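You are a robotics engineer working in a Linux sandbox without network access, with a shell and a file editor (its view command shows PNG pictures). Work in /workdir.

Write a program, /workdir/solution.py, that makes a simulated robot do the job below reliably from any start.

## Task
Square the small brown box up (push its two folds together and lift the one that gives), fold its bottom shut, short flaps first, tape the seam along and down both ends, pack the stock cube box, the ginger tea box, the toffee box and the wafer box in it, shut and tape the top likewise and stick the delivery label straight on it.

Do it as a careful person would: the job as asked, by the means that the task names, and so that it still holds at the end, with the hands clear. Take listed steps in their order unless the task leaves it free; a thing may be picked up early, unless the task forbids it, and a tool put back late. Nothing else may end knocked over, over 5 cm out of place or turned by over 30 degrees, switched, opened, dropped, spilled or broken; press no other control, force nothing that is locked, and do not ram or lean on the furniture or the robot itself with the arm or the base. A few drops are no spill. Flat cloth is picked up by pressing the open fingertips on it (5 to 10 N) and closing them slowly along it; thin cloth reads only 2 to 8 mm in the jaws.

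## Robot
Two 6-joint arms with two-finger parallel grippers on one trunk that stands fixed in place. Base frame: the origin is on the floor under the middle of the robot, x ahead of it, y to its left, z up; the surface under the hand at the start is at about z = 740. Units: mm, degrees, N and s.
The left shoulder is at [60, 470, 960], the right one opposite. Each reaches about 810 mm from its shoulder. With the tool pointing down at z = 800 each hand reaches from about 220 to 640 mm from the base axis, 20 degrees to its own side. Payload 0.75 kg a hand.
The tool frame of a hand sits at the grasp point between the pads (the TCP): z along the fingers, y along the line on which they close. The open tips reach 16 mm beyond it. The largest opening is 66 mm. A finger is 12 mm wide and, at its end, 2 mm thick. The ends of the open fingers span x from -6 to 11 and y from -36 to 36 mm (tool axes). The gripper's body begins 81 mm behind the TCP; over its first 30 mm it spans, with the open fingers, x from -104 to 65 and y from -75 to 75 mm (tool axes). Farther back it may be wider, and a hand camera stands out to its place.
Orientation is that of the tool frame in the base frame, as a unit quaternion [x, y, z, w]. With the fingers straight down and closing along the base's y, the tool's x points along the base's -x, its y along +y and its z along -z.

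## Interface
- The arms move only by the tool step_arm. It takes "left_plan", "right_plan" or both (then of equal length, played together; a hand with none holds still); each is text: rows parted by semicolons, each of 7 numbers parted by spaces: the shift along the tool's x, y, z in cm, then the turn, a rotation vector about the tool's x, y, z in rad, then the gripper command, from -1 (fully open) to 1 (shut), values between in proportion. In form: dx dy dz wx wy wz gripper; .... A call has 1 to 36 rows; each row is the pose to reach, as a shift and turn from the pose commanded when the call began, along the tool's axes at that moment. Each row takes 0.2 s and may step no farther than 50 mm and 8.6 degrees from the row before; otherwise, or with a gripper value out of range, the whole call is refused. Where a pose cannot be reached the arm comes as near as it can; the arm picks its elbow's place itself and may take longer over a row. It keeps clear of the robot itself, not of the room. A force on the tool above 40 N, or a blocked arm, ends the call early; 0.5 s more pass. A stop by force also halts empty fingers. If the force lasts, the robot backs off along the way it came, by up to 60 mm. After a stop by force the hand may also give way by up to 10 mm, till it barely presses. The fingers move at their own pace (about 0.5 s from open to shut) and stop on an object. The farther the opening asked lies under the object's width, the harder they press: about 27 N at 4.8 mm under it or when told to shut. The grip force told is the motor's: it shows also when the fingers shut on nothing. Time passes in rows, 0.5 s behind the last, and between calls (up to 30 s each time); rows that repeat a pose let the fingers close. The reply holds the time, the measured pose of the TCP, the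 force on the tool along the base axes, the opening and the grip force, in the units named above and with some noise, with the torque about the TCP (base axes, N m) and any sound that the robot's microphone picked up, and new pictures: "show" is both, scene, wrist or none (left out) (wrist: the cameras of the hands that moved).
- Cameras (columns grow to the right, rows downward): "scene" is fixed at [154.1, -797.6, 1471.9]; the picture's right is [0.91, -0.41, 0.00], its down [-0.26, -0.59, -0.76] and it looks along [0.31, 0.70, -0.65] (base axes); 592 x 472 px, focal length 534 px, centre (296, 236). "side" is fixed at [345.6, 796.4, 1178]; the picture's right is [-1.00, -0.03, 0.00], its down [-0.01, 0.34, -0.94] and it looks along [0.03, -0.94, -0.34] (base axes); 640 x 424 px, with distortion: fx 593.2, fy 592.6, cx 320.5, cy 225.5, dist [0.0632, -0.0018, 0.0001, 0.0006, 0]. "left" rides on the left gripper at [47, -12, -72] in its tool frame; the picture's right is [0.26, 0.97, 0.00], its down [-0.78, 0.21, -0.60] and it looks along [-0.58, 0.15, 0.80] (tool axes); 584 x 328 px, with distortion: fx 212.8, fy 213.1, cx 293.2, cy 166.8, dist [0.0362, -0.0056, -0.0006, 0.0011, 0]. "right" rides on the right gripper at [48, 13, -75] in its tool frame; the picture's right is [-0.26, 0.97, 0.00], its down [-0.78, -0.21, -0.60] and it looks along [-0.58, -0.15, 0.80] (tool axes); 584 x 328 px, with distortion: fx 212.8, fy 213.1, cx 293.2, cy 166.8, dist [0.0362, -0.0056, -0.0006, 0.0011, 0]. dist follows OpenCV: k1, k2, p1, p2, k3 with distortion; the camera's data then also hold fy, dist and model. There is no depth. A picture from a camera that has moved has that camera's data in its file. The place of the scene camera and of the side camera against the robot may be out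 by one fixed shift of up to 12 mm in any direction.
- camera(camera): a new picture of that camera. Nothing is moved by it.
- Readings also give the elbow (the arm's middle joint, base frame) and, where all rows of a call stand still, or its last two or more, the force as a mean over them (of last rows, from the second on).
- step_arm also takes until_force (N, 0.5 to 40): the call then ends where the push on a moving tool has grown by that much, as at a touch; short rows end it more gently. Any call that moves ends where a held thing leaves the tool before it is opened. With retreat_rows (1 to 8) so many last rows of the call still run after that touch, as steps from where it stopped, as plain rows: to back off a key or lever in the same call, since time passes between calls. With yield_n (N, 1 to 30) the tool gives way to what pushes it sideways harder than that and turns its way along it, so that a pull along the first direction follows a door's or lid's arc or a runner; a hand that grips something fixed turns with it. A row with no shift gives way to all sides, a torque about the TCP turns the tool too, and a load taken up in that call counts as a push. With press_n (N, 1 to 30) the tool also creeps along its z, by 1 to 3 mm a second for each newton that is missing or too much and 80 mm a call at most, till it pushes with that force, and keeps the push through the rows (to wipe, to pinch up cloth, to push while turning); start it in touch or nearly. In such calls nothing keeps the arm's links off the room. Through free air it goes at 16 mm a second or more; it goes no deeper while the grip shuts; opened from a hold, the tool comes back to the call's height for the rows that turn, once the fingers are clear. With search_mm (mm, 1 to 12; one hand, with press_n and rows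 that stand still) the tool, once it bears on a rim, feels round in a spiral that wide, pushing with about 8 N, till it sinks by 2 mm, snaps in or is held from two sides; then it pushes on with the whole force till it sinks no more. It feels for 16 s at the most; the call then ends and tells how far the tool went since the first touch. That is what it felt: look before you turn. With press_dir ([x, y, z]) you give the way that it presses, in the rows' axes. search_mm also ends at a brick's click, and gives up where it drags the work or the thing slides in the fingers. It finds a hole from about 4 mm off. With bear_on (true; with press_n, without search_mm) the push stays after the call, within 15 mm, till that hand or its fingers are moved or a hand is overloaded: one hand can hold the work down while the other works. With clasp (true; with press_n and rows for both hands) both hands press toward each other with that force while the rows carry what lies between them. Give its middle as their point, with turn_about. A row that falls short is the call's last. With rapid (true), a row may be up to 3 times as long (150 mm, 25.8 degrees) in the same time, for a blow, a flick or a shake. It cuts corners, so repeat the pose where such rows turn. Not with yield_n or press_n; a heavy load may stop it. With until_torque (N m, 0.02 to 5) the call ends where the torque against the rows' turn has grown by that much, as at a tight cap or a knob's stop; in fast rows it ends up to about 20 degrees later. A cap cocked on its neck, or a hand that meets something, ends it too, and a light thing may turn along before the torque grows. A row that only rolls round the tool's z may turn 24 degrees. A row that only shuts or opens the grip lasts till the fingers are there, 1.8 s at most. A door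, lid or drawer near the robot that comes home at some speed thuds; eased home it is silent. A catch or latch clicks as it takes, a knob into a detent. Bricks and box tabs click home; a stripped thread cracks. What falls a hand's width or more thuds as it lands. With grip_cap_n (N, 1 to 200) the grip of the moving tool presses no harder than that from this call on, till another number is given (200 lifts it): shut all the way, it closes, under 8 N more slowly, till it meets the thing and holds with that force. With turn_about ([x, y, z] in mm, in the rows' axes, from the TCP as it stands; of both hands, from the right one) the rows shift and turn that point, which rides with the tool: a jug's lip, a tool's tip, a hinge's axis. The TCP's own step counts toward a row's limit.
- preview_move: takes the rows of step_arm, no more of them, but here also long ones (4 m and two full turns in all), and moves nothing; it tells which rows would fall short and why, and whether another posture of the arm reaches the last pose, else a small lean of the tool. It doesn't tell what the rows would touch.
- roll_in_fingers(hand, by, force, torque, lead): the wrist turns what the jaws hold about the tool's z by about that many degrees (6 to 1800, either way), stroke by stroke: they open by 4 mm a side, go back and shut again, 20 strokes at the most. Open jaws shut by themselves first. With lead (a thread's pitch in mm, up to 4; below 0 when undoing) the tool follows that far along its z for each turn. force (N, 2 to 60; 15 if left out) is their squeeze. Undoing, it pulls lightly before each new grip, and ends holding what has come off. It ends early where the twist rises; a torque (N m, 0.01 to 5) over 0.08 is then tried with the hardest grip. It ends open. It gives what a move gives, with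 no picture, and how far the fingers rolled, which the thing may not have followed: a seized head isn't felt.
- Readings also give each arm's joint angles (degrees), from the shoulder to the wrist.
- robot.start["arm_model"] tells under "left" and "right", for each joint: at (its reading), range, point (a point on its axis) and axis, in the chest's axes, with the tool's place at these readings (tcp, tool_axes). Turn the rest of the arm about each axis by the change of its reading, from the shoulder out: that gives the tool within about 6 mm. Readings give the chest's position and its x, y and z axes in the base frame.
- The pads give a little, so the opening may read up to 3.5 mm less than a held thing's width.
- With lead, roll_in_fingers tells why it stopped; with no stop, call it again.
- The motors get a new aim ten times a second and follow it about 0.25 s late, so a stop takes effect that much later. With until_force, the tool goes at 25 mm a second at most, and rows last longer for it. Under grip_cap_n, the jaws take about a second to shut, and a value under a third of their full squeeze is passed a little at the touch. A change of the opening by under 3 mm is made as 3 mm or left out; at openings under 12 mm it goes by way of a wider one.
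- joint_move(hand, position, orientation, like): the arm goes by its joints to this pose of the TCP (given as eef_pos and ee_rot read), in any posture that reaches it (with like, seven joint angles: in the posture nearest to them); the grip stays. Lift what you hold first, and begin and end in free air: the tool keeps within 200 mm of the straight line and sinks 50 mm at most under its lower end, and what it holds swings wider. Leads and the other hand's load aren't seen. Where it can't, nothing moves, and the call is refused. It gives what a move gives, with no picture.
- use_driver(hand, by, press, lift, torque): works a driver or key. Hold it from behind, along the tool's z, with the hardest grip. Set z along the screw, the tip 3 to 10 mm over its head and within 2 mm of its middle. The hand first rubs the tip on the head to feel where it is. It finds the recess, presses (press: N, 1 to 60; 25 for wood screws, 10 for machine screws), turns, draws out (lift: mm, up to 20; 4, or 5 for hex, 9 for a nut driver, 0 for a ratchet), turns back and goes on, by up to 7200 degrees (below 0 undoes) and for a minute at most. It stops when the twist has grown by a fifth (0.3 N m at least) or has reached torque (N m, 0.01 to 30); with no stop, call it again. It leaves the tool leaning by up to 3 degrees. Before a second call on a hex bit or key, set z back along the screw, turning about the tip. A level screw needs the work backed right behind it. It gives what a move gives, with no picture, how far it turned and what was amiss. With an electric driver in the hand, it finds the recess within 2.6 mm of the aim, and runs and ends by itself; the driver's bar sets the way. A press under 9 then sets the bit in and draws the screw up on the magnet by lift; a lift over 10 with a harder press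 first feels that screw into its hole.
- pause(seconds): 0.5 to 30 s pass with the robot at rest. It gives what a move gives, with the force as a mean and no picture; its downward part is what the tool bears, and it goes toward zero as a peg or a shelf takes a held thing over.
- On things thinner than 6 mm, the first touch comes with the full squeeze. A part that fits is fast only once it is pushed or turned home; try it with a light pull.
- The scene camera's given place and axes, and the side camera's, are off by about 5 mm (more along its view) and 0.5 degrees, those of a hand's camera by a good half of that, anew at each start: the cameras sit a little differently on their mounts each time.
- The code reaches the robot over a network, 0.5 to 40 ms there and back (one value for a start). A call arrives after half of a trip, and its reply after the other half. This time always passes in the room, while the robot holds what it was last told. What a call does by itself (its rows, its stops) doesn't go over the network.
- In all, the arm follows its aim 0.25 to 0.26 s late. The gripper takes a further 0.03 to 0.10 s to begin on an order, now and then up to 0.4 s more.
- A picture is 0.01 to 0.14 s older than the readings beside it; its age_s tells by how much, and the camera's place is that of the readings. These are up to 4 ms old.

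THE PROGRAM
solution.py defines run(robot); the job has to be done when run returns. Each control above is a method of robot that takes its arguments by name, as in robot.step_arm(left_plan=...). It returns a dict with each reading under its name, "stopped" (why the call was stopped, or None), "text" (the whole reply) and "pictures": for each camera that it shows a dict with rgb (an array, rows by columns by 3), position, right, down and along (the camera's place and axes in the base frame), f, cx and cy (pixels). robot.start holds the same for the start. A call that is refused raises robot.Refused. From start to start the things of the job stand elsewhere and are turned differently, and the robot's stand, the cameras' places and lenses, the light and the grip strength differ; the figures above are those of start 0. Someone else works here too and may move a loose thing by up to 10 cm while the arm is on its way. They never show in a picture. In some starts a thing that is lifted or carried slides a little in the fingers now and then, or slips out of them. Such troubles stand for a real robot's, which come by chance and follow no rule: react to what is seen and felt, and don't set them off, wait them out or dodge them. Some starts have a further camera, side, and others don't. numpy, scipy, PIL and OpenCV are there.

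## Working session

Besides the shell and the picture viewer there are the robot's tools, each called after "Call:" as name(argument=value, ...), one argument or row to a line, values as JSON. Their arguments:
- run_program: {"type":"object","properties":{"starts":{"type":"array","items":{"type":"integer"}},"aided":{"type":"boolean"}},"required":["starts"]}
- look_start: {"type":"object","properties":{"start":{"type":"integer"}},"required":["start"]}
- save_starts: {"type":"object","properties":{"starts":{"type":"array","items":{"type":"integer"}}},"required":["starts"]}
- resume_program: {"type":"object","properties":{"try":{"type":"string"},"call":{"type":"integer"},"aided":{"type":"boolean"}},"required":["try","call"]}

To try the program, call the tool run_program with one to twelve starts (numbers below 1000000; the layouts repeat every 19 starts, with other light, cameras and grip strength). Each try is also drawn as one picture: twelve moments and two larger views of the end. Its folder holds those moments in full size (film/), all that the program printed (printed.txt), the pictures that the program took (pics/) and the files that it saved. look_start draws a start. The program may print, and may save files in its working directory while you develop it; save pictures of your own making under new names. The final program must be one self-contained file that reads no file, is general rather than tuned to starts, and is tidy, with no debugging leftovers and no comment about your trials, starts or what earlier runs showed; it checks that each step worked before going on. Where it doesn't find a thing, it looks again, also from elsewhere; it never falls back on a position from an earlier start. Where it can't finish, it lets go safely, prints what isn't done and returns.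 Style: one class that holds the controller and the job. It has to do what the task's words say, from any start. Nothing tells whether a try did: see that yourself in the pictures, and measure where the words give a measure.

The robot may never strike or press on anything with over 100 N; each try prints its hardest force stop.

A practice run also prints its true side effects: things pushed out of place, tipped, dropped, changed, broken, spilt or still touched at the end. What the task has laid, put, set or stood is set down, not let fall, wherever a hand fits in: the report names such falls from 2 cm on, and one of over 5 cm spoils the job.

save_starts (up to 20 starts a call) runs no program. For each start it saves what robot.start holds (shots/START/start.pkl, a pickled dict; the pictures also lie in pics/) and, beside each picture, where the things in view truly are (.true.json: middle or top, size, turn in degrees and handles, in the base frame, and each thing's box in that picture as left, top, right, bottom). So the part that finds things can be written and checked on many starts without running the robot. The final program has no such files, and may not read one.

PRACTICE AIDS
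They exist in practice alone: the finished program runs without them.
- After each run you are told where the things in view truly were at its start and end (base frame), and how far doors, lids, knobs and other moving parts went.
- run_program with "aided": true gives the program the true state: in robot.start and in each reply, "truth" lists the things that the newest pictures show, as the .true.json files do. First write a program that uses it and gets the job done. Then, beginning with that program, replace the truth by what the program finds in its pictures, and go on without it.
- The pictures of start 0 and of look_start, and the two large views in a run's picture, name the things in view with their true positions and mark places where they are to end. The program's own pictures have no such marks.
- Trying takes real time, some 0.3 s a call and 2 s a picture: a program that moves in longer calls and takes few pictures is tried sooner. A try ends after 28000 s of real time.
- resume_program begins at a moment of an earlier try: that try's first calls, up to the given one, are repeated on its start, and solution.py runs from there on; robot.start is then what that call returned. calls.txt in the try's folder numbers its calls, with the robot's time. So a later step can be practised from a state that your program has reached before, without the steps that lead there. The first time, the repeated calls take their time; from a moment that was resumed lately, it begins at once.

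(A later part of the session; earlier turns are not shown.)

```bash
cd /workdir && cat src/g_job.py src/z_run.py
```

```text
    # -------------------------------------------------------------- making the box

    def box(self):
        return box_pose(self.stance, self.known[self.stance])

    def crease(self, flap):
        return hinge(flap, 0, self.known[self.stance][3])

    def squaring(self, x, ignore=()):
        """Both hands' ways for squaring a flat carton that lies at x, and their merit."""
        ignore = (*ignore, 'box', 'table')
        stops = [(abs(y) / 15 + abs(slant - 30) / 4, y, slant, side)
                 for y in (0, -30, 30) for slant in (30, 20, 12, 36) for side in (1, -1)]
        lifts = [(abs(y) / 10, y, side) for y in (0, -35, 35) for side in (1, -1)]
        stop, left = self.choose('left', partial(squaring_stop, x), stops, ignore, 0)
        lift, right = self.choose('right', partial(squaring_lift, x), lifts, ignore, OPEN)
        return {'left': stop, 'right': lift}, min(left, right)

    def standing(self, x, ignore=()):
        options = [(abs(along) / 5 + abs(abs(slant) - 20) / 8, along, slant, side)
                   for along in (0, -25, 25) for slant in (-30, -15, 0, 15, 22, 30, 37) for side in (1, -1)]
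        return self.choose('right', partial(standing_up, x, box_pose('inverted', self.bench - CREEP)), options, (*ignore, 'box'), 50)

    def turning(self, B, ignore=()):
        def script(hand, turn, roll):
            return turning_over(hand, B, box_pose('upright', self.filling), turn, None if hand == 'right' else roll)
        options = [(abs(roll - 100) / 8, turn, roll) for turn in (1, -1) for roll in (100, 75, 125, 150)]
        return self.choose_both(script, options, (0, OPEN), ignore)

    def choose_places(self):
        """Chooses where the box is shut and where it is filled, and gives the place for squaring it."""
        def roomy(x):
            return min(gap(footprint(x), fixed), gap(footprint(x - CREEP), fixed), 12) * 2

        def workable(x):
            room = min(gap(flat_solids(flat + share * (x - flat))[0], fixed) for share in (.5, 1))
            if room < min(12, gap(flat_solids(flat)[0], fixed) - 1):
                return -999
            merit = self.standing(squared(x), GOODS)[1]
            return merit if merit < 0 else min(merit, self.squaring(x, GOODS)[1]) + 6
        fixed, flat = self.obstacles(('box', 'stand', 'shoulders', *GOODS)), self.known['flat']
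        shifts = [(np.hypot(dx, dy) / 8, np.array([dx, dy, 0])) for dx in (0, -10, -20) for dy in (0, -10, -20, -30, -40)]
        (self.bench,), _ = self.best([(cost, BENCH + shift) for cost, shift in shifts], roomy)
        self.filling = FILLING
        places = [(8 + (dx + abs(dy)) / 40 + abs(turn) / 15, flat + [dx, dy, turn])
                  for dx in (0, 30, 60, 90) for dy in (0, -30, 30, 60) for turn in (0, np.clip(-90 - flat[2], -20, 20))]
        return self.best([(0, flat)] + places, workable)[0][0]

    def make_room(self):
        """Moves the goods that the box or the left hand would hit, and the carton if it lies badly."""
        def free(solid):
            return gap(solid, areas) > 10 and all((block_distance(c, solid) - r).min() > 8 for c, r in lanes)
        place = self.choose_places()
        astray = np.abs(place - self.known['flat']).max() > 1
        areas = [footprint(self.bench - CREEP, 10), footprint(self.filling, 45)] + (flat_solids(place) if astray else [])
        ways = [self.squaring(place)[0]['left'], self.turning(box_pose('inverted', self.bench), GOODS)['left']]
        paths = [self.rate('left', way, ('box', 'table', *GOODS), 0)[1] for way in ways]
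        lanes = [self.balls('left', path, 0) for path in paths if path is not None]
        for name in sorted(GOODS, key=lambda name: -self.known[name][1]):
            if not free(self.solids[name][0]):
                self.shift_goods(name, free)
        if astray:
            way, _ = self.choose('right', partial(dragging, self.known['flat'], place),
                                 [(0, turn) for turn in range(0, 360, 90)], ('box', 'table'), OPEN)
            self.reach('right', way, ('box', 'table'))
            self.move({'right': way[1:]}, mm=6, deg=2)
            self.note('flat', place)

    def square(self):
        self.see('right', 'flat')
        self.make_room()
        ways, _ = self.squaring(self.see('right', 'flat'))
        stop, lift = ways.values()
        self.together(ways, (0, OPEN), ('box', 'table'))
        if not self.unmoved('right', 'flat'):
            raise Trouble('the box has been moved')
        self.both(ways, 1, 1, 8)
        self.move({'right': lift[2]}, mm=3)
        self.move({'right': lift[3:7]}, mm=4)
        self.move({'right': lift[7:9]}, mm=8)
        self.move({'left': stop[2:5], 'right': lift[8:11]}, mm=6)
        self.move({'right': lift[11]}, mm=5)
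        self.move({'left': stop[5:]}, mm=15)
        self.move({'right': lift[12:]}, mm=8)
        self.note('tube', squared(self.known['flat']))
        if abs(self.see('right', 'tube')[3]) > 30:
            raise Trouble('the box has sprung back')

    def stand_up(self):
        """Stands the tube on its top flaps, so that its bottom is up."""
        way, _ = self.standing(self.known['tube'])
        self.opening['right'] = OPEN
        self.park('left')
        self.reach('right', way, ('box',))
        self.move({'right': way[1]}, mm=12)
        if not 1 < self.jaws('right', 0) < 6:
            self.jaws('right', OPEN)
            raise Trouble('the fingers missed the flap')
        self.move({'right': way[2:6]}, mm=12, deg=4)
        self.jaws('right', 50)
        self.move({'right': way[6]})
        self.note('inverted', np.r_[self.bench - CREEP, .7 * self.known['tube'][3], np.zeros(4)])
        self.see('right', 'inverted')

    def turn_over(self):
        self.see('right', 'inverted')
        ways = self.turning(self.box())
        self.together(ways, (0, OPEN))
        self.both(ways, 1, 1, 12)
        self.settle(*SIDE)
        for first, last, mm in ((2, 2, 4), (3, 16, 12), (17, 17, 5), (18, 19, 8)):
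            self.both(ways, first, last, mm)
        self.note('upright', np.r_[self.filling, np.zeros(5)])
        self.see('right', 'upright')

    def slide(self, place):
        """Both hands clasp the standing box and slide it to a place, unless it stands there."""
        x = self.known[self.stance]
        if np.linalg.norm(x[:2] - place[:2]) > 20 or abs(x[2] - place[2]) > 7:
            start, end = self.box(), box_pose(self.stance, place)
            z = 24 if self.stance == 'upright' else -35
            steps = ((start, 45), (start, 10), (start, -2), (end, -2), (end, 30))
            ways = self.choose_both(lambda hand, along: [clasping(hand, B, along, z, away) for B, away in steps],
                                    [(0, 0), (3, -30), (6, -55)], (OPEN, OPEN))
            self.together(ways, (OPEN, OPEN))
            self.both(ways, 1, 1, 12)
            self.settle(*SIDE)
            self.both(ways, 2, 2, 4)
            self.both(ways, 3, 4, 7)
            self.note(self.stance, np.r_[place, x[3:]])
            self.see('right', self.stance)

    def bend_long_flaps(self, script, rest):
        ways = {hand: script(hand, self.box()) for hand in SIDE}
        self.together(ways, (OPEN, OPEN))
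        self.both(ways, 1, 99, 7)
        self.note_flaps({LEFT: rest, RIGHT: rest})
        self.see('right', 'upright')

    # -------------------------------------------------------------- packing

    def pack(self, name):
        def way_in(row, tilt, turn):
            end = packing(self.box(), half, column, row, tilt) @ pose(R=rot(UP, turn)) @ grip
            return [shifted(end, self.box()[:3, :3] @ [-x * column, -y * row, z]) for x, y, z in ((10, 25, 200), (2, 2, 35), (0, 0, 2))]
        if self.see('right', 'upright')[[4 + LEFT, 4 + RIGHT]].mean() > -10:
            self.bend_long_flaps(spreading, -25)
        if self.grip_for('right', name, self.solids[name][0], PACKING_GRIPS)[1] < GOOD:
            self.shift_goods(name)
        grip = self.lift_goods('right', name, PACKING_GRIPS)
        half = goods_solids(name, self.known[name])[0][1]
        column = 1 if GOODS[name][1][2] > 35 else -1
        options = [(abs(tilt - 15) / 2 - row, row, tilt, turn) for row in (1, -1) if (column, row) not in self.packed
                   for tilt in (12, 15, 18, 21) for turn in (0, 180)]
        opening = min(2 * half[1] + 9, OPEN)
        (row, *rest), _ = self.best(options, lambda *o: self.rate('right', way_in(*o), ('table',), opening)[0])
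        self.put('right', way_in(row, *rest), opening, 'upright')
        middle = self.known['upright'][:2]
        if not self.spot([self.picture('right')], name, middle - [110, 75], middle + [110, 75], [0]):
            raise Trouble('the %s is not in the box' % name)
        self.packed.append((column, row))

    # -------------------------------------------------------------- shutting and taping

    def fold(self, flap, along):
        script = partial(folding, self.box(), self.crease(flap), along, flap in (NEAR, FAR))
        options = [(abs(slant) / 2, side, slant) for side in (1, -1) for slant in (0, 8, -8, 16, -16)]
        way, _ = self.choose('right', script, options, ('box',), 0)
        self.opening['right'] = 0
        self.reach('right', way, ('box',))
        self.move({'right': way[1]}, mm=15)
        self.move({'right': way[2:]}, mm=7)
        return way

    def note_flaps(self, angles):
        self.note(self.stance, with_flaps(self.known[self.stance], angles))

    def shut(self):
        """Folds the four upper flaps, the short ones first, and leaves the left hand holding them down."""
        self.park('left')
        for flap in (NEAR, FAR, NEAR, FAR):
            if self.known[self.stance][4 + flap] < 52:
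                way = self.fold(flap, 0)
                self.move({'right': [way[-3], shifted(way[-3], 100 * UP)]})
                self.note_flaps({flap: 68})
                self.see('right', self.stance, otherwise={flap: 10})
        if self.known[self.stance][[4 + NEAR, 4 + FAR]].min() < 45:
            raise Trouble('the short flaps do not stay folded')
        self.slide(self.bench)
        fold, _ = self.choose('left', partial(folding_left, self.box(), self.crease(LEFT)),
                              [(0, 0, 0), (5, -10, 7), (10, -20, 14), (15, -30, 20)], ('box',), OPEN)
        hold = holding_short(self.box())
        self.together({'left': fold, 'right': hold}, (OPEN, OPEN))
        self.move({'right': hold[1]})
        self.move({'right': hold[2]}, mm=6)
        self.move({'left': fold[1]}, mm=15)
        self.move({'left': fold[2:6]}, mm=7)
        self.move({'right': [shifted(hold[2], 30 * UP), back(shifted(hold[2], 30 * UP), 100)]})
        self.move({'left': fold[6:9]}, mm=7)
        self.move({'left': fold[9:] + [shifted(fold[-1], [-30, 190, 30])]})
        self.note_flaps({NEAR: 85, FAR: 85, LEFT: 43})
        self.see('right', self.stance)
        way = self.fold(RIGHT, -55)
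        self.note_flaps({RIGHT: 90})
        self.busy = {'right'}
        options = [((turn - 38) / 1.5, side, turn) for side in (1, -1) for turn in (38, 46, 54)]
        hold, _ = self.choose('left', partial(holding_long, self.box(), self.crease(LEFT)), options, ('box',), OPEN)
        self.reach('left', hold, ('box',))
        self.move({'left': hold[1:]}, mm=7)
        self.move({'right': shifted(way[-1], [0, -60, 100])})
        self.busy = {'left'}
        self.note_flaps(dict.fromkeys(range(4), 90))
        if self.see('right', self.stance, otherwise={RIGHT: 45})[4 + RIGHT] < 70:
            raise Trouble('the long flaps are not down')

    def gun_in_hand(self, grip):
        """How far from this grip a picture shows the gun to have slid between the jaws."""
        def slid(s):
            return pose([s[0], 0, s[1]], rot(EY, s[2]))

        def model(s):
            return gun_model(self.at('right') @ slid(s) @ inv(grip))
        views = [self.picture('right')]
        rough = self.search(views, model, [np.array([0, 0, a]) for a in range(-30, 31, 6)], [4, 4, 3])
        return slid(self.refine(views, model, rough, [4, 4, 4])[0])

    def take_gun(self):
        """Brings the gun to the far end of the box, and keeps the tool's pose in the gun's frame."""
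        def course(grip):
            return [taping(self.box(), *step) @ grip for step in TAPING_OUTLINE]
        self.see('right', 'tape gun')
        costs = {slant: 44 - slant - self.rate('right', course(gun_grip(slant)), ('box',))[0] for slant in (15, 11, 7)}
        options = [(cost + abs(aside - 40) / 10, slant, aside) for slant, cost in costs.items() for aside in (0, 20, 40, 60)]
        self.take('right', 'tape gun', lambda *o: gun_picking(self.known['tape gun'], *o), options, 22, 44, 100)
        G = lying(self.known['tape gun'], GUN_HEIGHT)
        grip = inv(G) @ self.aim('right') @ pose((inv(self.aim('right')) @ self.at('right'))[:3, 3] * [1, 0, 1])
        self.load['right'] = np.r_[inv(grip)[:3, 3], 4.5]
        self.held['right'] = np.column_stack([apply(inv(grip), GUN_BALLS[:, :3]), GUN_BALLS[:, 3]])
        self.move({'right': self.holding['right'][1][3:]}, mm=8, deg=3)
        self.reach('right', course(grip), ('box',))
        self.grip = grip @ inv(self.gun_in_hand(grip))

    def roll(self, *steps, mm=6, deg=3):
        """Takes the gun through some steps (see taping), and gives the place of its roller in the box's frame."""
        self.move({'right': [taping(self.box(), *step) @ self.grip for step in steps]}, mm=mm, deg=deg)
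        return apply(inv(self.box()) @ self.at('right') @ inv(self.grip), ROLLER)

    def roll_wall(self, end, slope, first, last):
        """Rolls along an end wall from one height to another, pressing harder till tape is heard to unroll."""
        for x in self.depths:
            self.roll((130 * end, first, slope), (x * end, first, slope))
            self.heard = ''
            self.roll((x * end, (first + last) / 2, slope), mm=4)
            if 'rip' in self.heard:
                return self.roll(((x - 3) * end, last, slope))
        raise Trouble('the tape does not take')

    def tape(self):
        """Runs the gun up the far end, along the seam and down the near end, and cuts the tape there."""
        self.take_gun()
        self.roll((138, -2, 88), mm=12)
        low = 45 - self.roll_wall(1, 88, -2, 45)[2]
        self.roll((112, 70 + low, 94), (103, 64 + low, 100), (101, 58, 102), (54, 58, 102))
        aside, _ = self.choose('left', partial(holding_aside, self.aim('left'), self.box()), [(0, 0), (4, 8), (8, 16)], ('box',))
        self.move({'left': aside[1:]}, mm=10)
        self.roll((-90, 58, 102))
        askew = max(0, math.degrees(math.asin(self.grip[0, 2])) - 12)
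        self.roll((-108, 61, 98), (-127, 65, 84, askew / 2), (-127, 65, 70, askew), (-127, 65, 56, askew),
                  (-127, 65, 42, askew), (-127, 63, 28))
        self.roll_wall(-1, 28, 56, 18)
        self.roll((-113, 12, 44, askew / 2), (-114, 5, 56, askew))
        self.move({'right': [shifted(self.aim('right'), self.box()[:3, :3] @ d) for d in ([-36, 0, 0], [-46, 0, 40])]}, mm=10)
        self.move({'left': [aside[2], back(aside[2], 100)]})
        self.busy.clear()
        self.put_back('right')
        if 'snap' not in self.heard:
            raise Trouble('the tape was not cut')

    def strip(self, end):
        """How far the tape reaches down one end of the box, and what share of the seam beside that end it covers."""
        def covered(points):
            pixels = np.array([project(view, self.camera(view), apply(B, points + y * EY)) for y in (-8, 8, -48, 48)]).T[::-1]
            hue = map_coordinates(cv2.blur(view['layers'][0] - view['layers'][1], (3, 3)), pixels, order=1)
            self.log('hue', end, fmt(100 * (hue[:, :2].min(1) - hue[:, 2:].max(1))))
            return hue[:, :2].min(1) - hue[:, 2:].max(1) > .12
        B = self.box()
        places = self.viewpoints('right', apply(B, [113 * end, 0, 35]), (170, 260), (30, 55), ('box',),
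                                 heading(-end * B[:3, 0]) + np.array([-35, 35]), 22, 1000)
        if not len(places):
            raise Trouble('the tape is not to be seen')
        self.opening['right'] = OPEN
        self.travel('right', min(places, key=lambda q: np.abs(q - self.wanted['right']).sum()))
        view = self.picture('right')
        leg = covered(np.array([(113.5 * end, 0, z) for z in range(42, -40, -5)]))
        return 9 + 5 * leg.sum(), covered(np.array([(x * end, 0, TOP) for x in range(0, 101, 10)])).mean()

    def seal(self):
        self.see('right', self.stance)
        self.slide(self.bench)
        lowest = self.known[self.stance][[4 + LEFT, 4 + RIGHT]].min()
        if lowest < -8:
            self.bend_long_flaps(partial(raising, start=lowest), 5)
        self.shut()
        self.tape()
        self.log('STRIP', *self.strip(1), *self.strip(-1))

    # -------------------------------------------------------------- the label

    def label(self):
        def ways(turn, side, aside):
            grip = label_grip(turn, side)
            return (peeling(lying(self.known['feeder'], FEEDER_HEIGHT), grip),
                    laying(self.box() @ pose([0, aside, TOP]), grip))
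        self.see('right', 'upright')
        self.see('left', 'feeder')
        options = [(abs(turn + 15) / 5 + aside / 10, turn, side, aside)
                   for turn in (0, -15, -25, -35) for side in (1, -1) for aside in (0, 12, 25)]
        option, _ = self.best(options, lambda *o: min(self.rate('left', way, ('feeder', 'box'), 26)[0] for way in ways(*o)))
        peel, lay = ways(*option)
        self.opening['left'] = 26
        self.reach('left', peel, ('feeder',))
        self.settle('left')
        self.move({'left': peel[1]}, mm=6)
        self.jaws('left', 0)
        self.move({'left': peel[2:]}, mm=6)
        self.reach('left', lay, ('box',))
        self.move({'left': lay[1:3]}, mm=6, deg=3)
        self.busy = {'left'}
        place = self.box() @ pose([0, option[2], TOP])
        self.dab(place, [38])
        self.opening['left'] = 14
        self.move({'left': [lay[3], lay[3]]})
        self.move({'left': lay[4]}, mm=4)
        self.move({'left': lay[5]})
        self.busy.clear()
        self.move({'right': shifted(self.aim('right'), 35 * UP)})
        self.dab(place, [14, -14, -42])
        self.move({'right': shifted(self.aim('right'), 60 * UP)})
        self.note('label', [*place[:2, 3], heading(place[:, 0])])
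        self.see('right', 'label')

    def dab(self, place, spots):
        """Presses the label on at some spots along it, and stays on the last."""
        way, _ = self.choose('right', partial(dabbing, place, spots), [(0, 1), (0, -1)], ('box',), 36)
        self.opening['right'] = 36
        self.reach('right', way, ('box',))
        self.move({'right': way[1:]}, mm=6)

    # -------------------------------------------------------------- the whole job

    def let_go(self):
        """Draws both hands back from whatever they touch, and sets down what they hold."""
        self.busy.clear()
        for hand in SIDE:
            if hand in self.holding and self.reading[hand + '_width'] < 10:
                name = self.unload(hand)
                self.note(name, self.known[name])
            ways = [[self.aim(hand), shifted(back(self.at(hand), far), up * UP)] for far, up in ((50, 40), (0, 60), (50, 0))]
            ways = [way for way in ways if self.follow(hand, self.wanted[hand], way[1:], [6]) is not None]
            if ways and self.clearance(hand, self.wanted[hand])[0] < 20:
                self.move({hand: ways[0][1]}, mm=10)
        for hand in list(self.holding):
            self.put_back(hand)
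        for hand in SIDE:
            self.park(hand)

    def steps(self):
        return [('find the things', self.survey), ('square the box', self.square), ('stand it up', self.stand_up),
                ('shut and tape its bottom', self.seal), ('turn it over', self.turn_over),
                *[('pack the ' + name, partial(self.pack, name)) for name in GOODS],
                ('shut and tape the top', self.seal), ('stick the label on', self.label), ('clear the hands', self.let_go)]

    def attempt(self, what, step):
        try:
            step()
            return True
        except (Trouble, self.robot.Refused) as trouble:
            print('Could not %s: %s.' % (what, trouble))
            return False

    def work(self):
        steps = self.steps()
        for k, (what, step) in enumerate(steps):
            for _ in range(3):
                if self.attempt(what, step):
                    break
                self.attempt('let go', self.let_go)
            else:
                print('Not done: %s.' % ', '.join(what for what, _ in steps[k:]))
                return
        print('The box is packed, taped and labelled.')


def run(robot):
    Packer(robot).work()
```

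```bash
cd /workdir && cat dev/dev.py tools/dry4.py tools/bench.py mk.sh mk2.sh lg lt exp/j1.py
```

```text
import pickle, copy, os, sys, time, json, glob, traceback
np.set_printoptions(precision=1, suppress=True, linewidth=200)
BOX = 'small brown box'; GUN = 'red tape gun'
def fmt(v): return '[' + ' '.join('%.0f' % a for a in np.ravel(v)) + ']'
class Dev(Packer):
    """logging, truth and resume; every step stores the state so that resume=(try, k) goes on from step k"""
    def __init__(self, robot, resume=None, last=99, once=False):
        self.n = 0; self.truth = {}; self.k = 0
        Packer.__init__(self, robot) if not resume else None
        if resume:
            self.__dict__.update(pickle.load(open('/workdir/runs/%s/m%s.pkl' % resume, 'rb'))); self.robot = robot
        else:
            for t in robot.start.get('truth') or []: self.truth[t['name']] = dict(t, n=0)
        self.first, self.last, self.once = self.k, last, once
    def log(self, *a):
        open('log.txt', 'a').write(' '.join(' '.join(map(str, a)).split()) + '\n')
    def steps(self):
        return Packer.steps(self)[self.first:self.last + 1]
    def attempt(self, what, step):
        names = [w for w, _ in Packer.steps(self)]
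        if what in names:
            self.k = names.index(what)
            if not os.path.exists('m%d.pkl' % self.k): self.mark(self.k)
        def logged():
            try: step()
            except Exception as e:
                self.log('TROUBLE', self.n, what, repr(e)[:200], ['%s:%d' % (f.name, f.lineno) for f in traceback.extract_tb(sys.exc_info()[2])][1:]); raise
        ok = Packer.attempt(self, what, logged)
        if not ok:
            self.snap('scene')
            if self.once: raise StopIteration
        return ok
    def work(self):
        try: Packer.work(self); self.k += 1; self.mark(self.k)
        except StopIteration: pass
    def where(self):
        f, out = sys._getframe(2), []
        while f and f.f_code.co_name != 'logged':
            if f.f_code.co_name not in ('play', 'call', 'both', '<listcomp>', '_run_module_as_main', '_run_code', '<module>') and f.f_lineno < Dev.__init__.__code__.co_firstlineno: out.append((f.f_code.co_name, f.f_lineno))
            f = f.f_back
        return '/'.join(n for n, _ in out[::-1]) + (':%d' % out[min(1, len(out) - 1)][1] if out else '')
    def call(self, control, **a):
        self.n += 1
        r = Packer.call(self, control, **a); moved = []
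        for t in r.get('truth') or []:
            old = self.truth.get(t['name'], {}); ref = old.get('ref')
            if 'yaw' in t and (t['name'] == BOX or not t['name'].startswith(BOX)):
                now = np.r_[t['centre'], t['yaw'], t['tilt']]
                if ref is not None and np.abs(now - ref).max() > 1.5: moved.append(t['name']); ref = now
                if ref is None: ref = now
            self.truth[t['name']] = dict(t, n=self.n, ref=ref)
        if control == 'step_arm': self.tell(self.where(), [h[0] for h in SIDE if h + '_plan' in a], moved)
        else:
            if moved: self.tell('camera', '', moved)
            self.shot = r['pictures'][a['camera']]
            pickle.dump(dict(p=self.shot, cam=a['camera'], q={h: self.joints(h) for h in SIDE}, truth=r.get('truth'), offset=self.offset, base=self.base, mount=self.mount, cast=self.cast, known=self.known, stance=self.stance, where=self.where(), width={h: self.reading[h + '_width'] for h in SIDE}), open('%03d.pk' % self.n, 'wb'))
        for line in r['text'].split('\n'):
            k = line.split(':')[0]
            if not (k.startswith(('left_', 'right_', 'chest', 'clock', 'taken', 'stops so far')) or 'allow a turn' in k): self.log('  >', self.n, line[:250])
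        return r
    chunk = 0; depths = (114, 111, 108, 105, 102, 98, 94)
    def play(self, paths, **o):
        n = len(next(iter(paths.values())))
        for i in range(0, n, self.chunk or n): Packer.play(self, {h: p[i:i + (self.chunk or n)] for h, p in paths.items()}, **o)
    def mark(self, name):
        d = {k: v for k, v in self.__dict__.items() if k not in ('robot', 'shot')}
        d['reading'] = {k: v for k, v in self.reading.items() if k != 'pictures'}
        pickle.dump(d, open('m%s.pkl' % name, 'wb')); self.log('MARK', name, 'call', self.n, 't=%.0f' % self.reading['clock'])
    def take_gun(self):
        Packer.take_gun(self); self.snap('scene')
    def snap(self, cam):
        self.call('camera', camera=cam)
    def refine(self, *a, **k):
        r = Packer.refine(self, *a, **k)
        self.log('  fit', self.n, self.where(), np.round(r[0][:8], 1), 'hits', fmt(r[1]), 'of', fmt(r[2]), 'doubt %.1f' % r[3][:3].max())
        return r
    def see(self, hand, name, *a, **k):
        x = Packer.see(self, hand, name, *a, **k); t = self.true_x(name)
        self.log('  SAW', name, fmt(x), '' if t is None else 'error ' + fmt(np.r_[x[:2] - t[:2], wrap(x[2] - t[2], 180)]))
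        return x
    def true_x(self, name):
        try:
            if name == 'flat': F = true_flat({n: t for n, t in self.truth.items() if t['n'] >= self.n - 1}); return np.r_[apply(F, [185, 0, 0])[:2], heading(F[:, 0])]
            if name in STANCES:
                T = self.true_box(2); return np.r_[T[:2, 3], self.truth[BOX]['yaw'] + (90 if name == 'tube' else 0)]
            t = self.truth[{'tape gun': GUN, 'feeder': 'delivery label', 'label': 'delivery label'}.get(name, name)]
            return np.r_[t['centre'][:2], t['yaw'] + (90 if name in ('feeder', 'label') else 0)]
        except Exception: return None
    def tell(self, tag, hands='lr', things=()):
        r = self.reading; s = '%d %s t=%.0f' % (self.n, tag, r['clock'])
        for h in SIDE:
            if h[0] in hands: s += ' | %s %s e%s F%s w%.1f' % (h[0].upper(), fmt(self.at(h)[:3, 3]), fmt(self.at(h)[:3, 3] - self.aim(h)[:3, 3]), fmt(r[h + '_contact_force']), r[h + '_width']) + (' g%.0f' % r[h + '_grasp_force'] if 'jaws' in tag else '')
        ang = {''.join(w[0] for w in n.split()[3:]): t['now'] for n, t in sorted(self.truth.items()) if 'now' in t and t['n'] == self.n}
        old = self.__dict__.setdefault('ang', {}); ang = {k: v for k, v in ang.items() if abs(v - old.get(k, 0)) > 1.5}; old.update(ang)
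        s += ' | ' + ' '.join('%s %.0f' % a for a in ang.items() if a[0] not in ('bw', 'rw') or 'lw' not in ang)
        for n in things:
            t = self.truth[n]; s += ' | %s %s y%d t%d' % (n[:5], fmt(t['centre']), t['yaw'], t['tilt'])
            if n == GUN and 'roll' in tag: s = s[:s.rindex('|') + 2] + gunpose(self)
        if 'roll' in tag: s += ' box %s' % (fmt(apply(inv(self.box()), self.true_box()[:3, 3])))
        self.log(s)
    def true_box(self, fresh=1):
        """origin in the middle, X left->right, Y to the top flaps, Z front->back"""
        M = {'front': (0, 0, -76.75), 'back': (0, 0, 76.75), 'left': (-111.75, 0, 0), 'right': (111.75, 0, 0)}; A = []; P = []
        last = max(t['n'] for n, t in self.truth.items() if n.startswith(BOX))
        for n, t in self.truth.items():
            w = n.split()[3:]
            if not n.startswith(BOX) or t['n'] < last - fresh + 1 or w == ['inside']: continue
            if not w: A.append(M['front']); P.append(t['centre'])
            elif w[1] == 'wall': A.append(M[w[0]]); P.append(t['centre'])
            else: A.append(np.add(M[w[0]], [0, (51 if w[0] in ('front', 'back') else 47) * (1 if w[1] == 'top' else -1), 0])); P.append(t['pivot'])
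        A, P = np.array(A, float), np.array(P, float)
        R = Rotation.align_vectors(P - P.mean(0), A - A.mean(0))[0].as_matrix()
        return pose(P.mean(0) - R @ A.mean(0), R)
def gunpose(b):
    t = b.truth[GUN]; c = np.array(t['centre'], float); h = np.array(t['handles'], float).ravel()[:3] - c; Bi = inv(b.box())
    h = Bi[:3, :3] @ h; phi = math.degrees(math.atan2(h[2], -h[0])) + 11; zz = cos(t['tilt']); r = apply(Bi, c) + Rotation.align_vectors([unit(h), [0, -1, zz]], [unit([-88, -18, 0]), UP], weights=[10, 1])[0].apply(ROLLER)
    return 'phi %.0f t%.0f roller %s fk %s' % (phi, t['tilt'], fmt(r), fmt(apply(Bi @ b.at('right') @ inv(b.grip), ROLLER)))
def true_flat(T):
    loc = {'': (110, 0), ' left wall': (75, 0), ' back wall': (260, 0), ' right wall': (295, 0), ' left top flap': (75, 85), ' left bottom flap': (75, -85), ' right top flap': (295, 85), ' right bottom flap': (295, -85), ' front top flap': (110, 88.7), ' front bottom flap': (110, -88.7), ' back top flap': (260, 88.7), ' back bottom flap': (260, -88.7)}
    A = np.array([v for k, v in loc.items() if BOX + k in T]); B = np.array([T[BOX + k]['centre'][:2] for k in loc if BOX + k in T]); assert len(A) > 1
    a = A - A.mean(0); b = B - B.mean(0); R = rot(UP, math.degrees(math.atan2((a[:, 0] * b[:, 1] - a[:, 1] * b[:, 0]).sum(), (a * b).sum())))
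    return pose(np.r_[B.mean(0) - R[:2, :2] @ A.mean(0), 740], R)
# dry4.py starts...: the whole job, kinematic only
import sys,os
os.environ['OMP_NUM_THREADS']=os.environ['OPENBLAS_NUM_THREADS']='1'
exec(open('/workdir/tools/ld.py').read())
LAY=pickle.load(open('/workdir/tools/layouts.pkl','rb'))
class Dry(Packer):
    def __init__(s,st):
        class R:
            class Refused(Exception):pass
            start=pickle.load(open('/workdir/shots/%d/start.pkl'%st,'rb'))
        Packer.__init__(s,R);s.st=st;s.out=[];s.n=0;s.pics=0
    def call(s,control,**a):
        r=dict(s.reading);r['text']='clock';r['stopped']=None;n=0;s.n+=1;s.heard+='rip snap'
        for h in SIDE:
            r[h+'_joint angles']=np.insert(np.degrees(s.wanted[h]),2,0)
            if h+'_plan' in a:
                f=sys._getframe(4);r[h+'_width']=s.opening[h] or (f.f_locals['width'] if f.f_code.co_name=='take' else r[h+'_width'] if h in s.holding else 2.4)
                A=np.array([[0]*7]+[[float(v) for v in x.split()] for x in a[h+'_plan'].split(';')]);n=len(A)
                Rr=Rotation.from_rotvec(A[:,3:6]);d=np.linalg.norm(np.diff(A[:,:3],axis=0),axis=1).max()*10;t=np.degrees((Rr[:-1].inv()*Rr[1:]).magnitude()).max()
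                if d>50 or t>8.6: s.out.append('STEP %s %.0f %.1f %s'%(h,d,t,f.f_code.co_name))
        r['clock']+=.2*n+.3;s.reading=r;return r
    def play(s,paths,**o):
        for h,p in paths.items():
            if len(paths)==1:
                g=s.arm_gap(h,np.array(p)).min()
                if g<float(os.environ.get('G',-9)):s.out.append('ARMS %s %.0f'%(s.caller(),g))
            ig=('box','table','arm',sys._getframe(2).f_locals.get('name'),sys._getframe(3).f_locals.get('name'));c=s.clearance(h,np.array(p),ig,max(s.opening[h],s.reading[h+'_width']*(h in s.holding))).min()
            if c<0 and not s.caller().startswith('label'):s.out.append('HIT %s %s %.0f'%(s.caller(),min((n for n in s.solids if n not in ig),key=lambda n:s.clearance(h,np.array(p),[m for m in s.solids if m!=n]+['table','arm']).min())[:6],c))
        Packer.play(s,paths,**o)
    def caller(s):
        f=sys._getframe(2)
        while f.f_code.co_name in('move','together','both','reach','travel','jaws','settle'):f=f.f_back
        return '%s:%d'%(f.f_code.co_name,f.f_lineno)
    def survey(s):
        for n,x in LAY[s.st].items(): s.note(n,x)
    def picture(s,h):
        s.pics+=1;return dict(hand=h,joints=s.joints(h))
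    def spot(s,v,name,*a,**k):return [s.known[name]]
    def fit(s,views,name,guesses):return s.known[name],True
    def strip(s,end):
        try:Packer.strip(s,end)
        except KeyError:return 60,1
    depths=(102,)
    def log(s,*a):pass
    def unmoved(s,*a):s.pics+=1;return True
    def gun_in_hand(s,g):s.pics+=1;return pose(R=rot(EY,float(os.environ.get('S',0))))
    def reach(s,hand,poses,ignore=(),*a):
        m,p=s.rate(hand,poses,ignore,*a)
        if m<float(os.environ.get('M',5)):s.out.append('%s %s m%.0f'%(s.caller(),hand[0],m)+('(e%.0f c%.0f)'%(s.ease(p),s.clearance(hand,p,(*ignore,'arm'),*a).min()) if p is not None else ''))
        Packer.reach(s,hand,poses,ignore,*a)
    def shift_goods(s,name,*a):
        Packer.shift_goods(s,name,*a);a and s.out.append('%s->%s'%(name[:3],fmt(s.known[name][:2])))
    def take(s,h,name,*a):
        o=Packer.take(s,h,name,*a)
        if (o[0]!=19 if len(o)==2 else o[1] or abs(o[0])>24):s.out.append('%s %s%s'%(h[0],name[:3],o))
        return o
    def choose_places(s):
        p=Packer.choose_places(s)
        if np.abs(s.bench-BENCH).max():s.out.append('bench '+fmt(s.bench))
        if np.abs(p-s.known['flat']).max():s.out.append('drag '+fmt(p-s.known['flat']))
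        return p
if os.path.exists('/workdir/tools/dry_more.py'):exec(open('/workdir/tools/dry_more.py').read())
def one(st):
    b=Dry(st);t0=time.process_time()
    for k,(what,step) in enumerate(b.steps()):
        try: step()
        except Trouble as e:
            b.out.append('ERR %s: %s %s'%(what,e,['%s:%d'%(f.name,f.lineno) for f in traceback.extract_tb(sys.exc_info()[2])][1:4]));break
    return '%d t%d n%d p%d cpu%d | '%(st,b.reading['clock'],b.n,b.pics,time.process_time()-t0)+'; '.join(dict.fromkeys(b.out))
if __name__=='__main__':
    import multiprocessing as mp
    with mp.Pool(os.cpu_count()) as P:
        for r in P.imap(one,[int(a) for a in sys.argv[1:]] or range(19)):print(r,flush=True)
import sys; A=sys.argv[1:]; sys.argv=['x']
exec(open('/workdir/tools/dry4.py').read().split("if __name__")[0])
def merits(b,x,far=152):
    ig=('box',*GOODS);o={}
    for st in BOX_HEIGHT:
        B=box_pose(st,x);m={}
        m['fold']=min(b.choose('right',partial(folding,B,hinge(f),a,f!=RIGHT),[(abs(s)/2,side,s) for side in (1,-1) for s in (0,8,-8,16,-16)],ig,0)[1] for f,a in ((NEAR,0),(FAR,0),(RIGHT,-55)))
        m['foldL']=b.choose('left',partial(folding_left,B,hinge(LEFT)),[(0,0,0),(5,-10,7),(10,-20,14),(15,-30,20)],ig,OPEN)[1]
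        m['short']=b.rate('right',holding_short(B),ig,OPEN)[0]
        w,m['long']=b.choose('left',partial(holding_long,B,hinge(LEFT)),[((t-38)/1.5,s,t) for s in (1,-1) for t in (38,46,54)],ig,OPEN)
        m['aside']=b.choose('left',partial(holding_aside,w[-1],B),[(t/2,t) for t in (0,8,16,24,32)],ig,OPEN)[1]
        def tp(sl,steps):
            g=gun_grip(sl);b.held['right']=np.column_stack([apply(inv(g),GUN_BALLS[:,:3]),GUN_BALLS[:,3]])
            r=b.rate('right',[taping(B,*s)@g for s in steps],(*ig,'tape gun'),22)[0];b.held['right']=np.zeros((0,4));return r
        F=((134,70,far),(130,2,far),(124,70,far));N=((-127,63,24),(-124,20,24),(-124,12,44),(-150,6,56))
        m['far']=tp(12,F);m['near']=tp(12,N)
        for sl in (7,15):m['all%d'%sl]=tp(sl,F+((104,64,98),(-100,62,98),(-127,63,84),(-127,63,56))+N)
        if st=='inverted':
            b.filling=FILLING;w=b.turning(B,GOODS);m['turnL'],m['turnR']=(b.rate(h,w[h],ig,op)[0] for h,op in zip(SIDE,(0,OPEN)))
        else:
            for h in SIDE:m['slide'+h[0]]=max(b.rate(h,[clasping(h,BB,al,24,aw) for BB,aw in ((box_pose(st,FILLING),0),(B,0),(B,30))],ig,OPEN)[0] for al in (0,-30,-55))
        for k,v in m.items():o.setdefault(k,[]).append(v)
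    return o
def job(a):
    b=Dry(a[0]);b.survey();return '%d %s '%(a[0],a[1])+' '.join('%s%s'%(k,fmt(np.maximum(v,-99))) for k,v in merits(b,np.array(a[1],float)).items() if min(v)<18)
if __name__=='__main__':
    import multiprocessing as mp
    with mp.Pool(2) as P:
        for r in P.imap(job,[(s,x) for s in eval(A[0]) for x in eval(A[1])]):print(r,flush=True)
#!/bin/bash
cat "$@" > /workdir/solution.py && python3 -m py_compile /workdir/solution.py && rm -rf /workdir/__pycache__
#!/bin/bash
cd /workdir; ./mk.sh src/[a-y]_*.py dev/dev.py "$@"
#!/bin/bash
# lg run from to [regex to drop]
awk -v a=$2 -v b=$3 '{n=($1=="fit"||$1==">"||$1=="TROUBLE")?$2:($1!~/^[0-9]+$/)?m:$1; m=n; if(n+0>=a&&n+0<=b)print}' /workdir/runs/$1/log.txt | grep -Ev "${4:-travel.*\| *$}" | sed -E 's/ t=[0-9]+//; s/(seal|pack|square)\///; s/\/move//; s/ w66.0| w65.9| w66.1| w0.0| w0.1//g; s/ \| *$//; s/ \| \|/ |/; s/-0([] ])/0\1/g'
#!/bin/bash
/workdir/lg $1 $2 $3 "${4:-travel}" | sed -E 's/[a-z_\/]*roll:[0-9]+ \| //; s/R \[[-0-9 ]+\] //; s/e\[[-0-9 ]+\] //; s/roller //; s/ \|//g' | tr '\n' '~' | sed -E 's/~> [0-9]+ heard:/ </g' | tr '~' '\n'
def run(robot):
    Dev(robot, once=True).work()
```

```bash
cd /workdir && ls runs | tail -20; ls exp | tail -20; for r in 054_start5; do ./lt $r 125 150; done; cat exp/$(ls -t exp | head -1)
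```

```text
047_start4
048_start1
049_start1
050_start1
051_start1
052_start1
052_start10
052_start4
052_start5
053_start0
053_start1
053_start12
053_start5
054_start0
054_start1
054_start5
055_start1
056_start1
057_start1
058_start1
e27.py
e28.py
e29.py
e3.py
e30.py
e31.py
e4.py
e5.py
e6.py
e7.py
e8.py
e9.py
j1.py
k1.py
k2.py
k3.py
k4.py
t1.py
t2.py
t3.py
126 F[7 2 -5] w21.8 phi 90 t91 [133 -2 -9] fk [134 -1 -11] g33 box [0 -5 0]
127 F[11 2 -5] w21.8 phi 86 t92 [124 -4 -9] fk [125 -4 -9] g33 box [0 -5 0]
128 F[4 0 -8] w21.8 phi 86 t92 [124 -3 12] fk [125 -4 12] g33 box [0 -5 0]
129 F[10 1 -6] w21.8 phi 86 t92 [124 -4 -8] fk [124 -4 -9] g33 box [0 -5 0]
130 F[4 -2 -7] w21.8 phi 86 t92 [124 -4 13] fk [124 -5 12] g33 box [0 -5 0]
131 F[10 1 -5] w21.8 phi 85 t92 [123 -3 -8] fk [122 -5 -9] g33 box [0 -5 0]
132 F[4 -1 -7] w22.2 phi 85 t92 [123 -4 12] fk [120 -5 12] g33 box [-1 -5 0] < rip
133 F[5 -1 -7] w22.2 phi 85 t92 [122 -3 35] fk [119 -5 35] g33 box [-1 -5 0] < rip
134 F[6 1 2] w21.8 phi 105 t92 [45 -2 67] fk [50 4 63] g33 box [-1 -5 0] < rip, rip
135 tape:1498 L [408 -68 934] F[2 -2 14]
136 F[4 2 2] w21.8 phi 105 t92 [-98 -1 66] fk [-94 4 63] g33 box [-1 -5 0] < rip, rip, rip, rip
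137 F[2 4 -4] w21.8 phi 59 t95 [-135 0 58] fk [-130 0 59] g33 box [-1 -5 0]
138 F[2 -3 -4] w21.8 phi 31 t90 [-133 -3 51] fk [-130 0 55] g33 box [-1 -5 0]
139 F[-6 4 -5] w21.8 phi 33 t91 [-128 -3 40] fk [-123 2 46] g33 box [0 -5 0] < rip
140 F[-5 1 -1] w21.8 phi 33 t91 [-127 -5 21] fk [-122 2 28] g33 box [0 -5 0] < rip
141 F[-5 1 -1] w21.8 phi 33 t91 [-127 -5 3] fk [-121 3 10] g33 box [0 -5 0] < rip
142 F[-5 1 -3] w21.8 phi 61 t95 [-136 -5 -1] fk [-126 4 2] g33 box [0 -6 0] < snap
143 tape:1505 F[0 1 -8] w21.8 red t [160 -130 1047] y0 t93
144 tape:1506 L [414 16 1007] F[4 -4 -1]
148 tape/put_back/put:1164 F[3 -2 -6] w21.8 red t [375 -550 798] y1 t12
149 tape/put_back/put/settle:1165 F[3 -3 -6] w21.8 red t [376 -548 798] y1 t12
150 tape/put_back/put:1166 F[0 0 2] w21.8 red t [377 -544 770] y1 t2
def run(robot):
    global gun_grip
    b = Dev(robot, resume=('055_start1', 'gun'))
    def roll(steps, y, mm):
        b.heard = ''
        b.move({'right': [taping(b.box() @ pose([0, y, 0]), x, z, s) @ b.grip for x, z, s in steps]}, mm=mm, deg=3)
        return '%.2f w%.1f %s' % (b.reading['right_wrist_torque'][1], b.reading['right_width'], b.heard[6:])
    for depth, sl, y in ((28, 15, -40), (28, 33, 0), (18, 33, 40)):
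        b.roll((160, 90, 90)); b.put_back('right')
        gun_grip = lambda slant: tip([-40 + depth * np.tan(np.radians(sl)), -18, -depth], axes(lean(EX, sl), y=-EY))
        b.take_gun(); s = 92
        a = roll([(145, -6, s)], y, 8); p = [roll([(x, -6, s)], y, 3) for x in (112, 106, 100)]; u = roll([(100, 44, s)], y, 3); g = gunpose(b); o = roll([(150, 44, s)], y, 8)
        b.log('TRY', depth, sl, '|', a, '| press', *p, '| up', u, '| off', o, '|', g, fmt(apply(inv(b.box()), b.true_box()[:3, 3])), b.reading['right_grasp_force'])
```

```bash
cd /workdir && for r in 055 056 057 058; do echo == $r; grep TRY runs/${r}_start1/log.txt | cut -c1-330; done; cat exp/k3.py; echo; ./lt 054_start0 125 160 | grep phi
```

```text
== 055
== 056
TRY 88 122 0 3 | 0.05 | press -0.43 | up -0.37 | off 0.12 | phi 87 t91 roller [128 7 33] fk
TRY 88 118 0 3 | 0.14 | press -0.56 | up -0.55 | off 0.10 | phi 86 t92 roller [126 7 34] fk
TRY 88 114 0 3 | 0.08 | press -0.64 | up -0.59 rip | off 0.09 | phi 85 t92 roller [126 9 34] fk
TRY 88 110 0 3 | 0.12 snap | press -0.75 | up -0.67 rip | off 0.06 | phi 83 t92 roller [128 9 33] fk
TRY 88 104 0 3 | 0.11 snap | press -0.75 | up -0.76 rip | off 0.06 | phi 82 t93 roller [127 10 32] fk
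TRY 88 110 0 6 | 0.10 snap | press -0.71 | up -0.63 rip | off 0.07 rip | phi 84 t93 roller [126 11 32] fk
TRY 88 104 0 6 | 0.09 snap | press -0.78 | up -0.68 rip | off 0.05 | phi 82 t93 roller [127 11 30] fk
TRY 88 114 6 3 | 0.10 snap | press -0.68 | up -0.67 rip | off 0.07 | phi 85 t93 roller [127 19 30] fk
TRY 88 110 6 6 | 0.09 snap | press -0.70 | up -0.56 rip | off 0.11 rip | phi 84 t93 roller [127 20 30] fk
TRY 100 114 0 3 | 0.00 snap | press -0.68 | up -0.64 | off 0.01 | phi 96 t93 roller [128 11 25] fk
TRY 100 108 0 3 | 0.04 | press -0.71 | up -0.73 rip | off 0.02 | phi 95 t93 roller [127 11 24] fk
TRY 100 102 0 6 | 0.05 snap | press -0.78 | up -0.70 | off 0.04 | phi 94 t93 roller [125 11 23] fk
TRY 110 112 0 3 | -0.05 | press -0.67 | up -0.66 | off -0.02 | phi 105 t93 roller [127 11 19] f
TRY 110 106 0 6 | -0.01 | press -0.76 | up -0.78 | off -0.04 | phi 103 t94 roller [126 10 16] f
TRY 88 104 0 3 | 0.10 | press -0.72 | up -0.73 rip | off 0.05 | phi 82 t94 roller [127 14 23] fk
== 057
TRY 88 110 -58 3 | 0.07 | press -0.72 | up -0.65 | off 0.12 | phi 84 t91 roller [126 -53 36] f
TRY 88 104 -8 3 | 0.10 | press -0.73 | up -0.75 ripheard: rip | off 0.10 | phi 82 t92 roller [128 -1 31] fk
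TRY 105 106 42 6 | 0.01 snap | press -0.72 | up -0.72 | off 0.03 | phi 99 t92 roller [127 48 25] fk
== 058
TRY 28 15 | 0.09 w21.8 | press -0.69 w22.1 -0.72 w22.4 -0.58 w22.9 | up -0.51 w22.9 | off 0.07 w21.8 | phi 85 t92 roller [127 -31 32] fk [110 -44 36] [3 3 -0] 27.1
TRY 28 33 | 0.14 w21.8 | press -0.65 w22.1 -0.70 w22.6 -0.79 w23.1 | up -0.85 w22.9 rip | off 0.05 w21.8 | phi 85 t94 roller [127 10 33] fk [115 -7 34] [3 3 -0] 26.8
TRY 18 33 | 0.09 w21.8 | press -0.66 w22.1 -0.72 w22.4 -0.77 w22.6 | up -0.78 w22.9 | off 0.06 w21.8 | phi 85 t91 roller [126 45 29] fk [115 33 32] [3 3 -0] 27.1
def run(robot):
    b = Dev(robot, resume=('055_start1', 'gun'))
    def roll(steps, y, mm):
        b.heard = ''
        b.move({'right': [taping(b.box() @ pose([0, y, 0]), x, z, s) @ b.grip for x, z, s in steps]}, mm=mm, deg=3)
        return '%.2f %s' % (b.reading['right_wrist_torque'][1], b.heard[6:])
    for s, x, y, mm, chunk in ((88, 110, -58, 3, 0), (88, 104, -8, 3, 2), (105, 106, 42, 6, 0)):
        a = roll([(145, -6, s)], y, 8); p = roll([(128, -6, s), (x, -6, s)], y, 3); b.chunk = chunk; u = roll([(x, 44, s)], y, mm); b.chunk = 0; g = gunpose(b); o = roll([(150, 44, s)], y, 8)
        b.log('TRY', s, x, y, mm, '|', a, '| press', p, '| up', u, '| off', o, '|', g[:32])
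    b.roll((160, 90, 95)); b.put_back('right'); b.strip(1)

144 F[7 1 -4] w21.9 phi 90 t88 [136 0 -8] fk [137 -1 -9] g27 box [3 3 0]
145 F[10 1 -4] w22.1 phi 86 t89 [127 0 -9] fk [125 -5 -9] g27 box [3 3 0]
146 F[3 -1 -7] w22.1 phi 86 t89 [126 1 12] fk [125 -4 12] g27 box [3 3 0]
147 F[10 2 -4] w22.2 phi 86 t90 [125 4 -10] fk [122 -5 -9] g27 box [3 3 0]
148 F[4 0 -7] w22.2 phi 85 t90 [127 5 10] fk [121 -5 11] g27 box [3 3 0]
149 F[10 2 -4] w22.3 phi 85 t92 [126 7 -11] fk [120 -6 -9] g28 box [3 3 0]
150 F[4 -1 -7] w22.3 phi 84 t92 [128 8 11] fk [119 -5 12] g27 box [3 3 0]
151 F[11 1 -4] w22.5 phi 83 t93 [128 13 -12] fk [118 -6 -9] g27 box [3 3 0]
152 F[4 0 -8] w22.5 phi 84 t93 [126 14 8] fk [117 -4 12] g27 box [3 3 0]
153 F[11 1 -4] w22.6 phi 83 t94 [126 14 -14] fk [115 -6 -10] g27 box [3 3 0]
154 F[3 0 -7] w22.6 phi 82 t94 [129 16 7] fk [115 -5 13] g27 box [3 3 0] < rip
155 F[4 1 -8] w22.9 phi 82 t94 [125 18 30] fk [112 -5 36] g27 box [3 3 0] < rip
156 F[7 2 3] w22.3 phi 106 t93 [43 16 66] fk [52 4 66] g27 box [3 3 0] < rip, snap, rip
158 F[5 2 3] w22.1 phi 105 t92 [-97 14 66] fk [-92 6 65] g27 box [3 2 0] < rip, rip, rip, rip
159 F[1 3 -3] w21.9 phi 57 t101 [-133 17 56] fk [-127 0 60] g27 box [3 2 0]
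160 F[2 -3 -4] w21.9 phi 31 t91 [-130 12 47] fk [-128 -1 54] g27 box [3 2 0]
```

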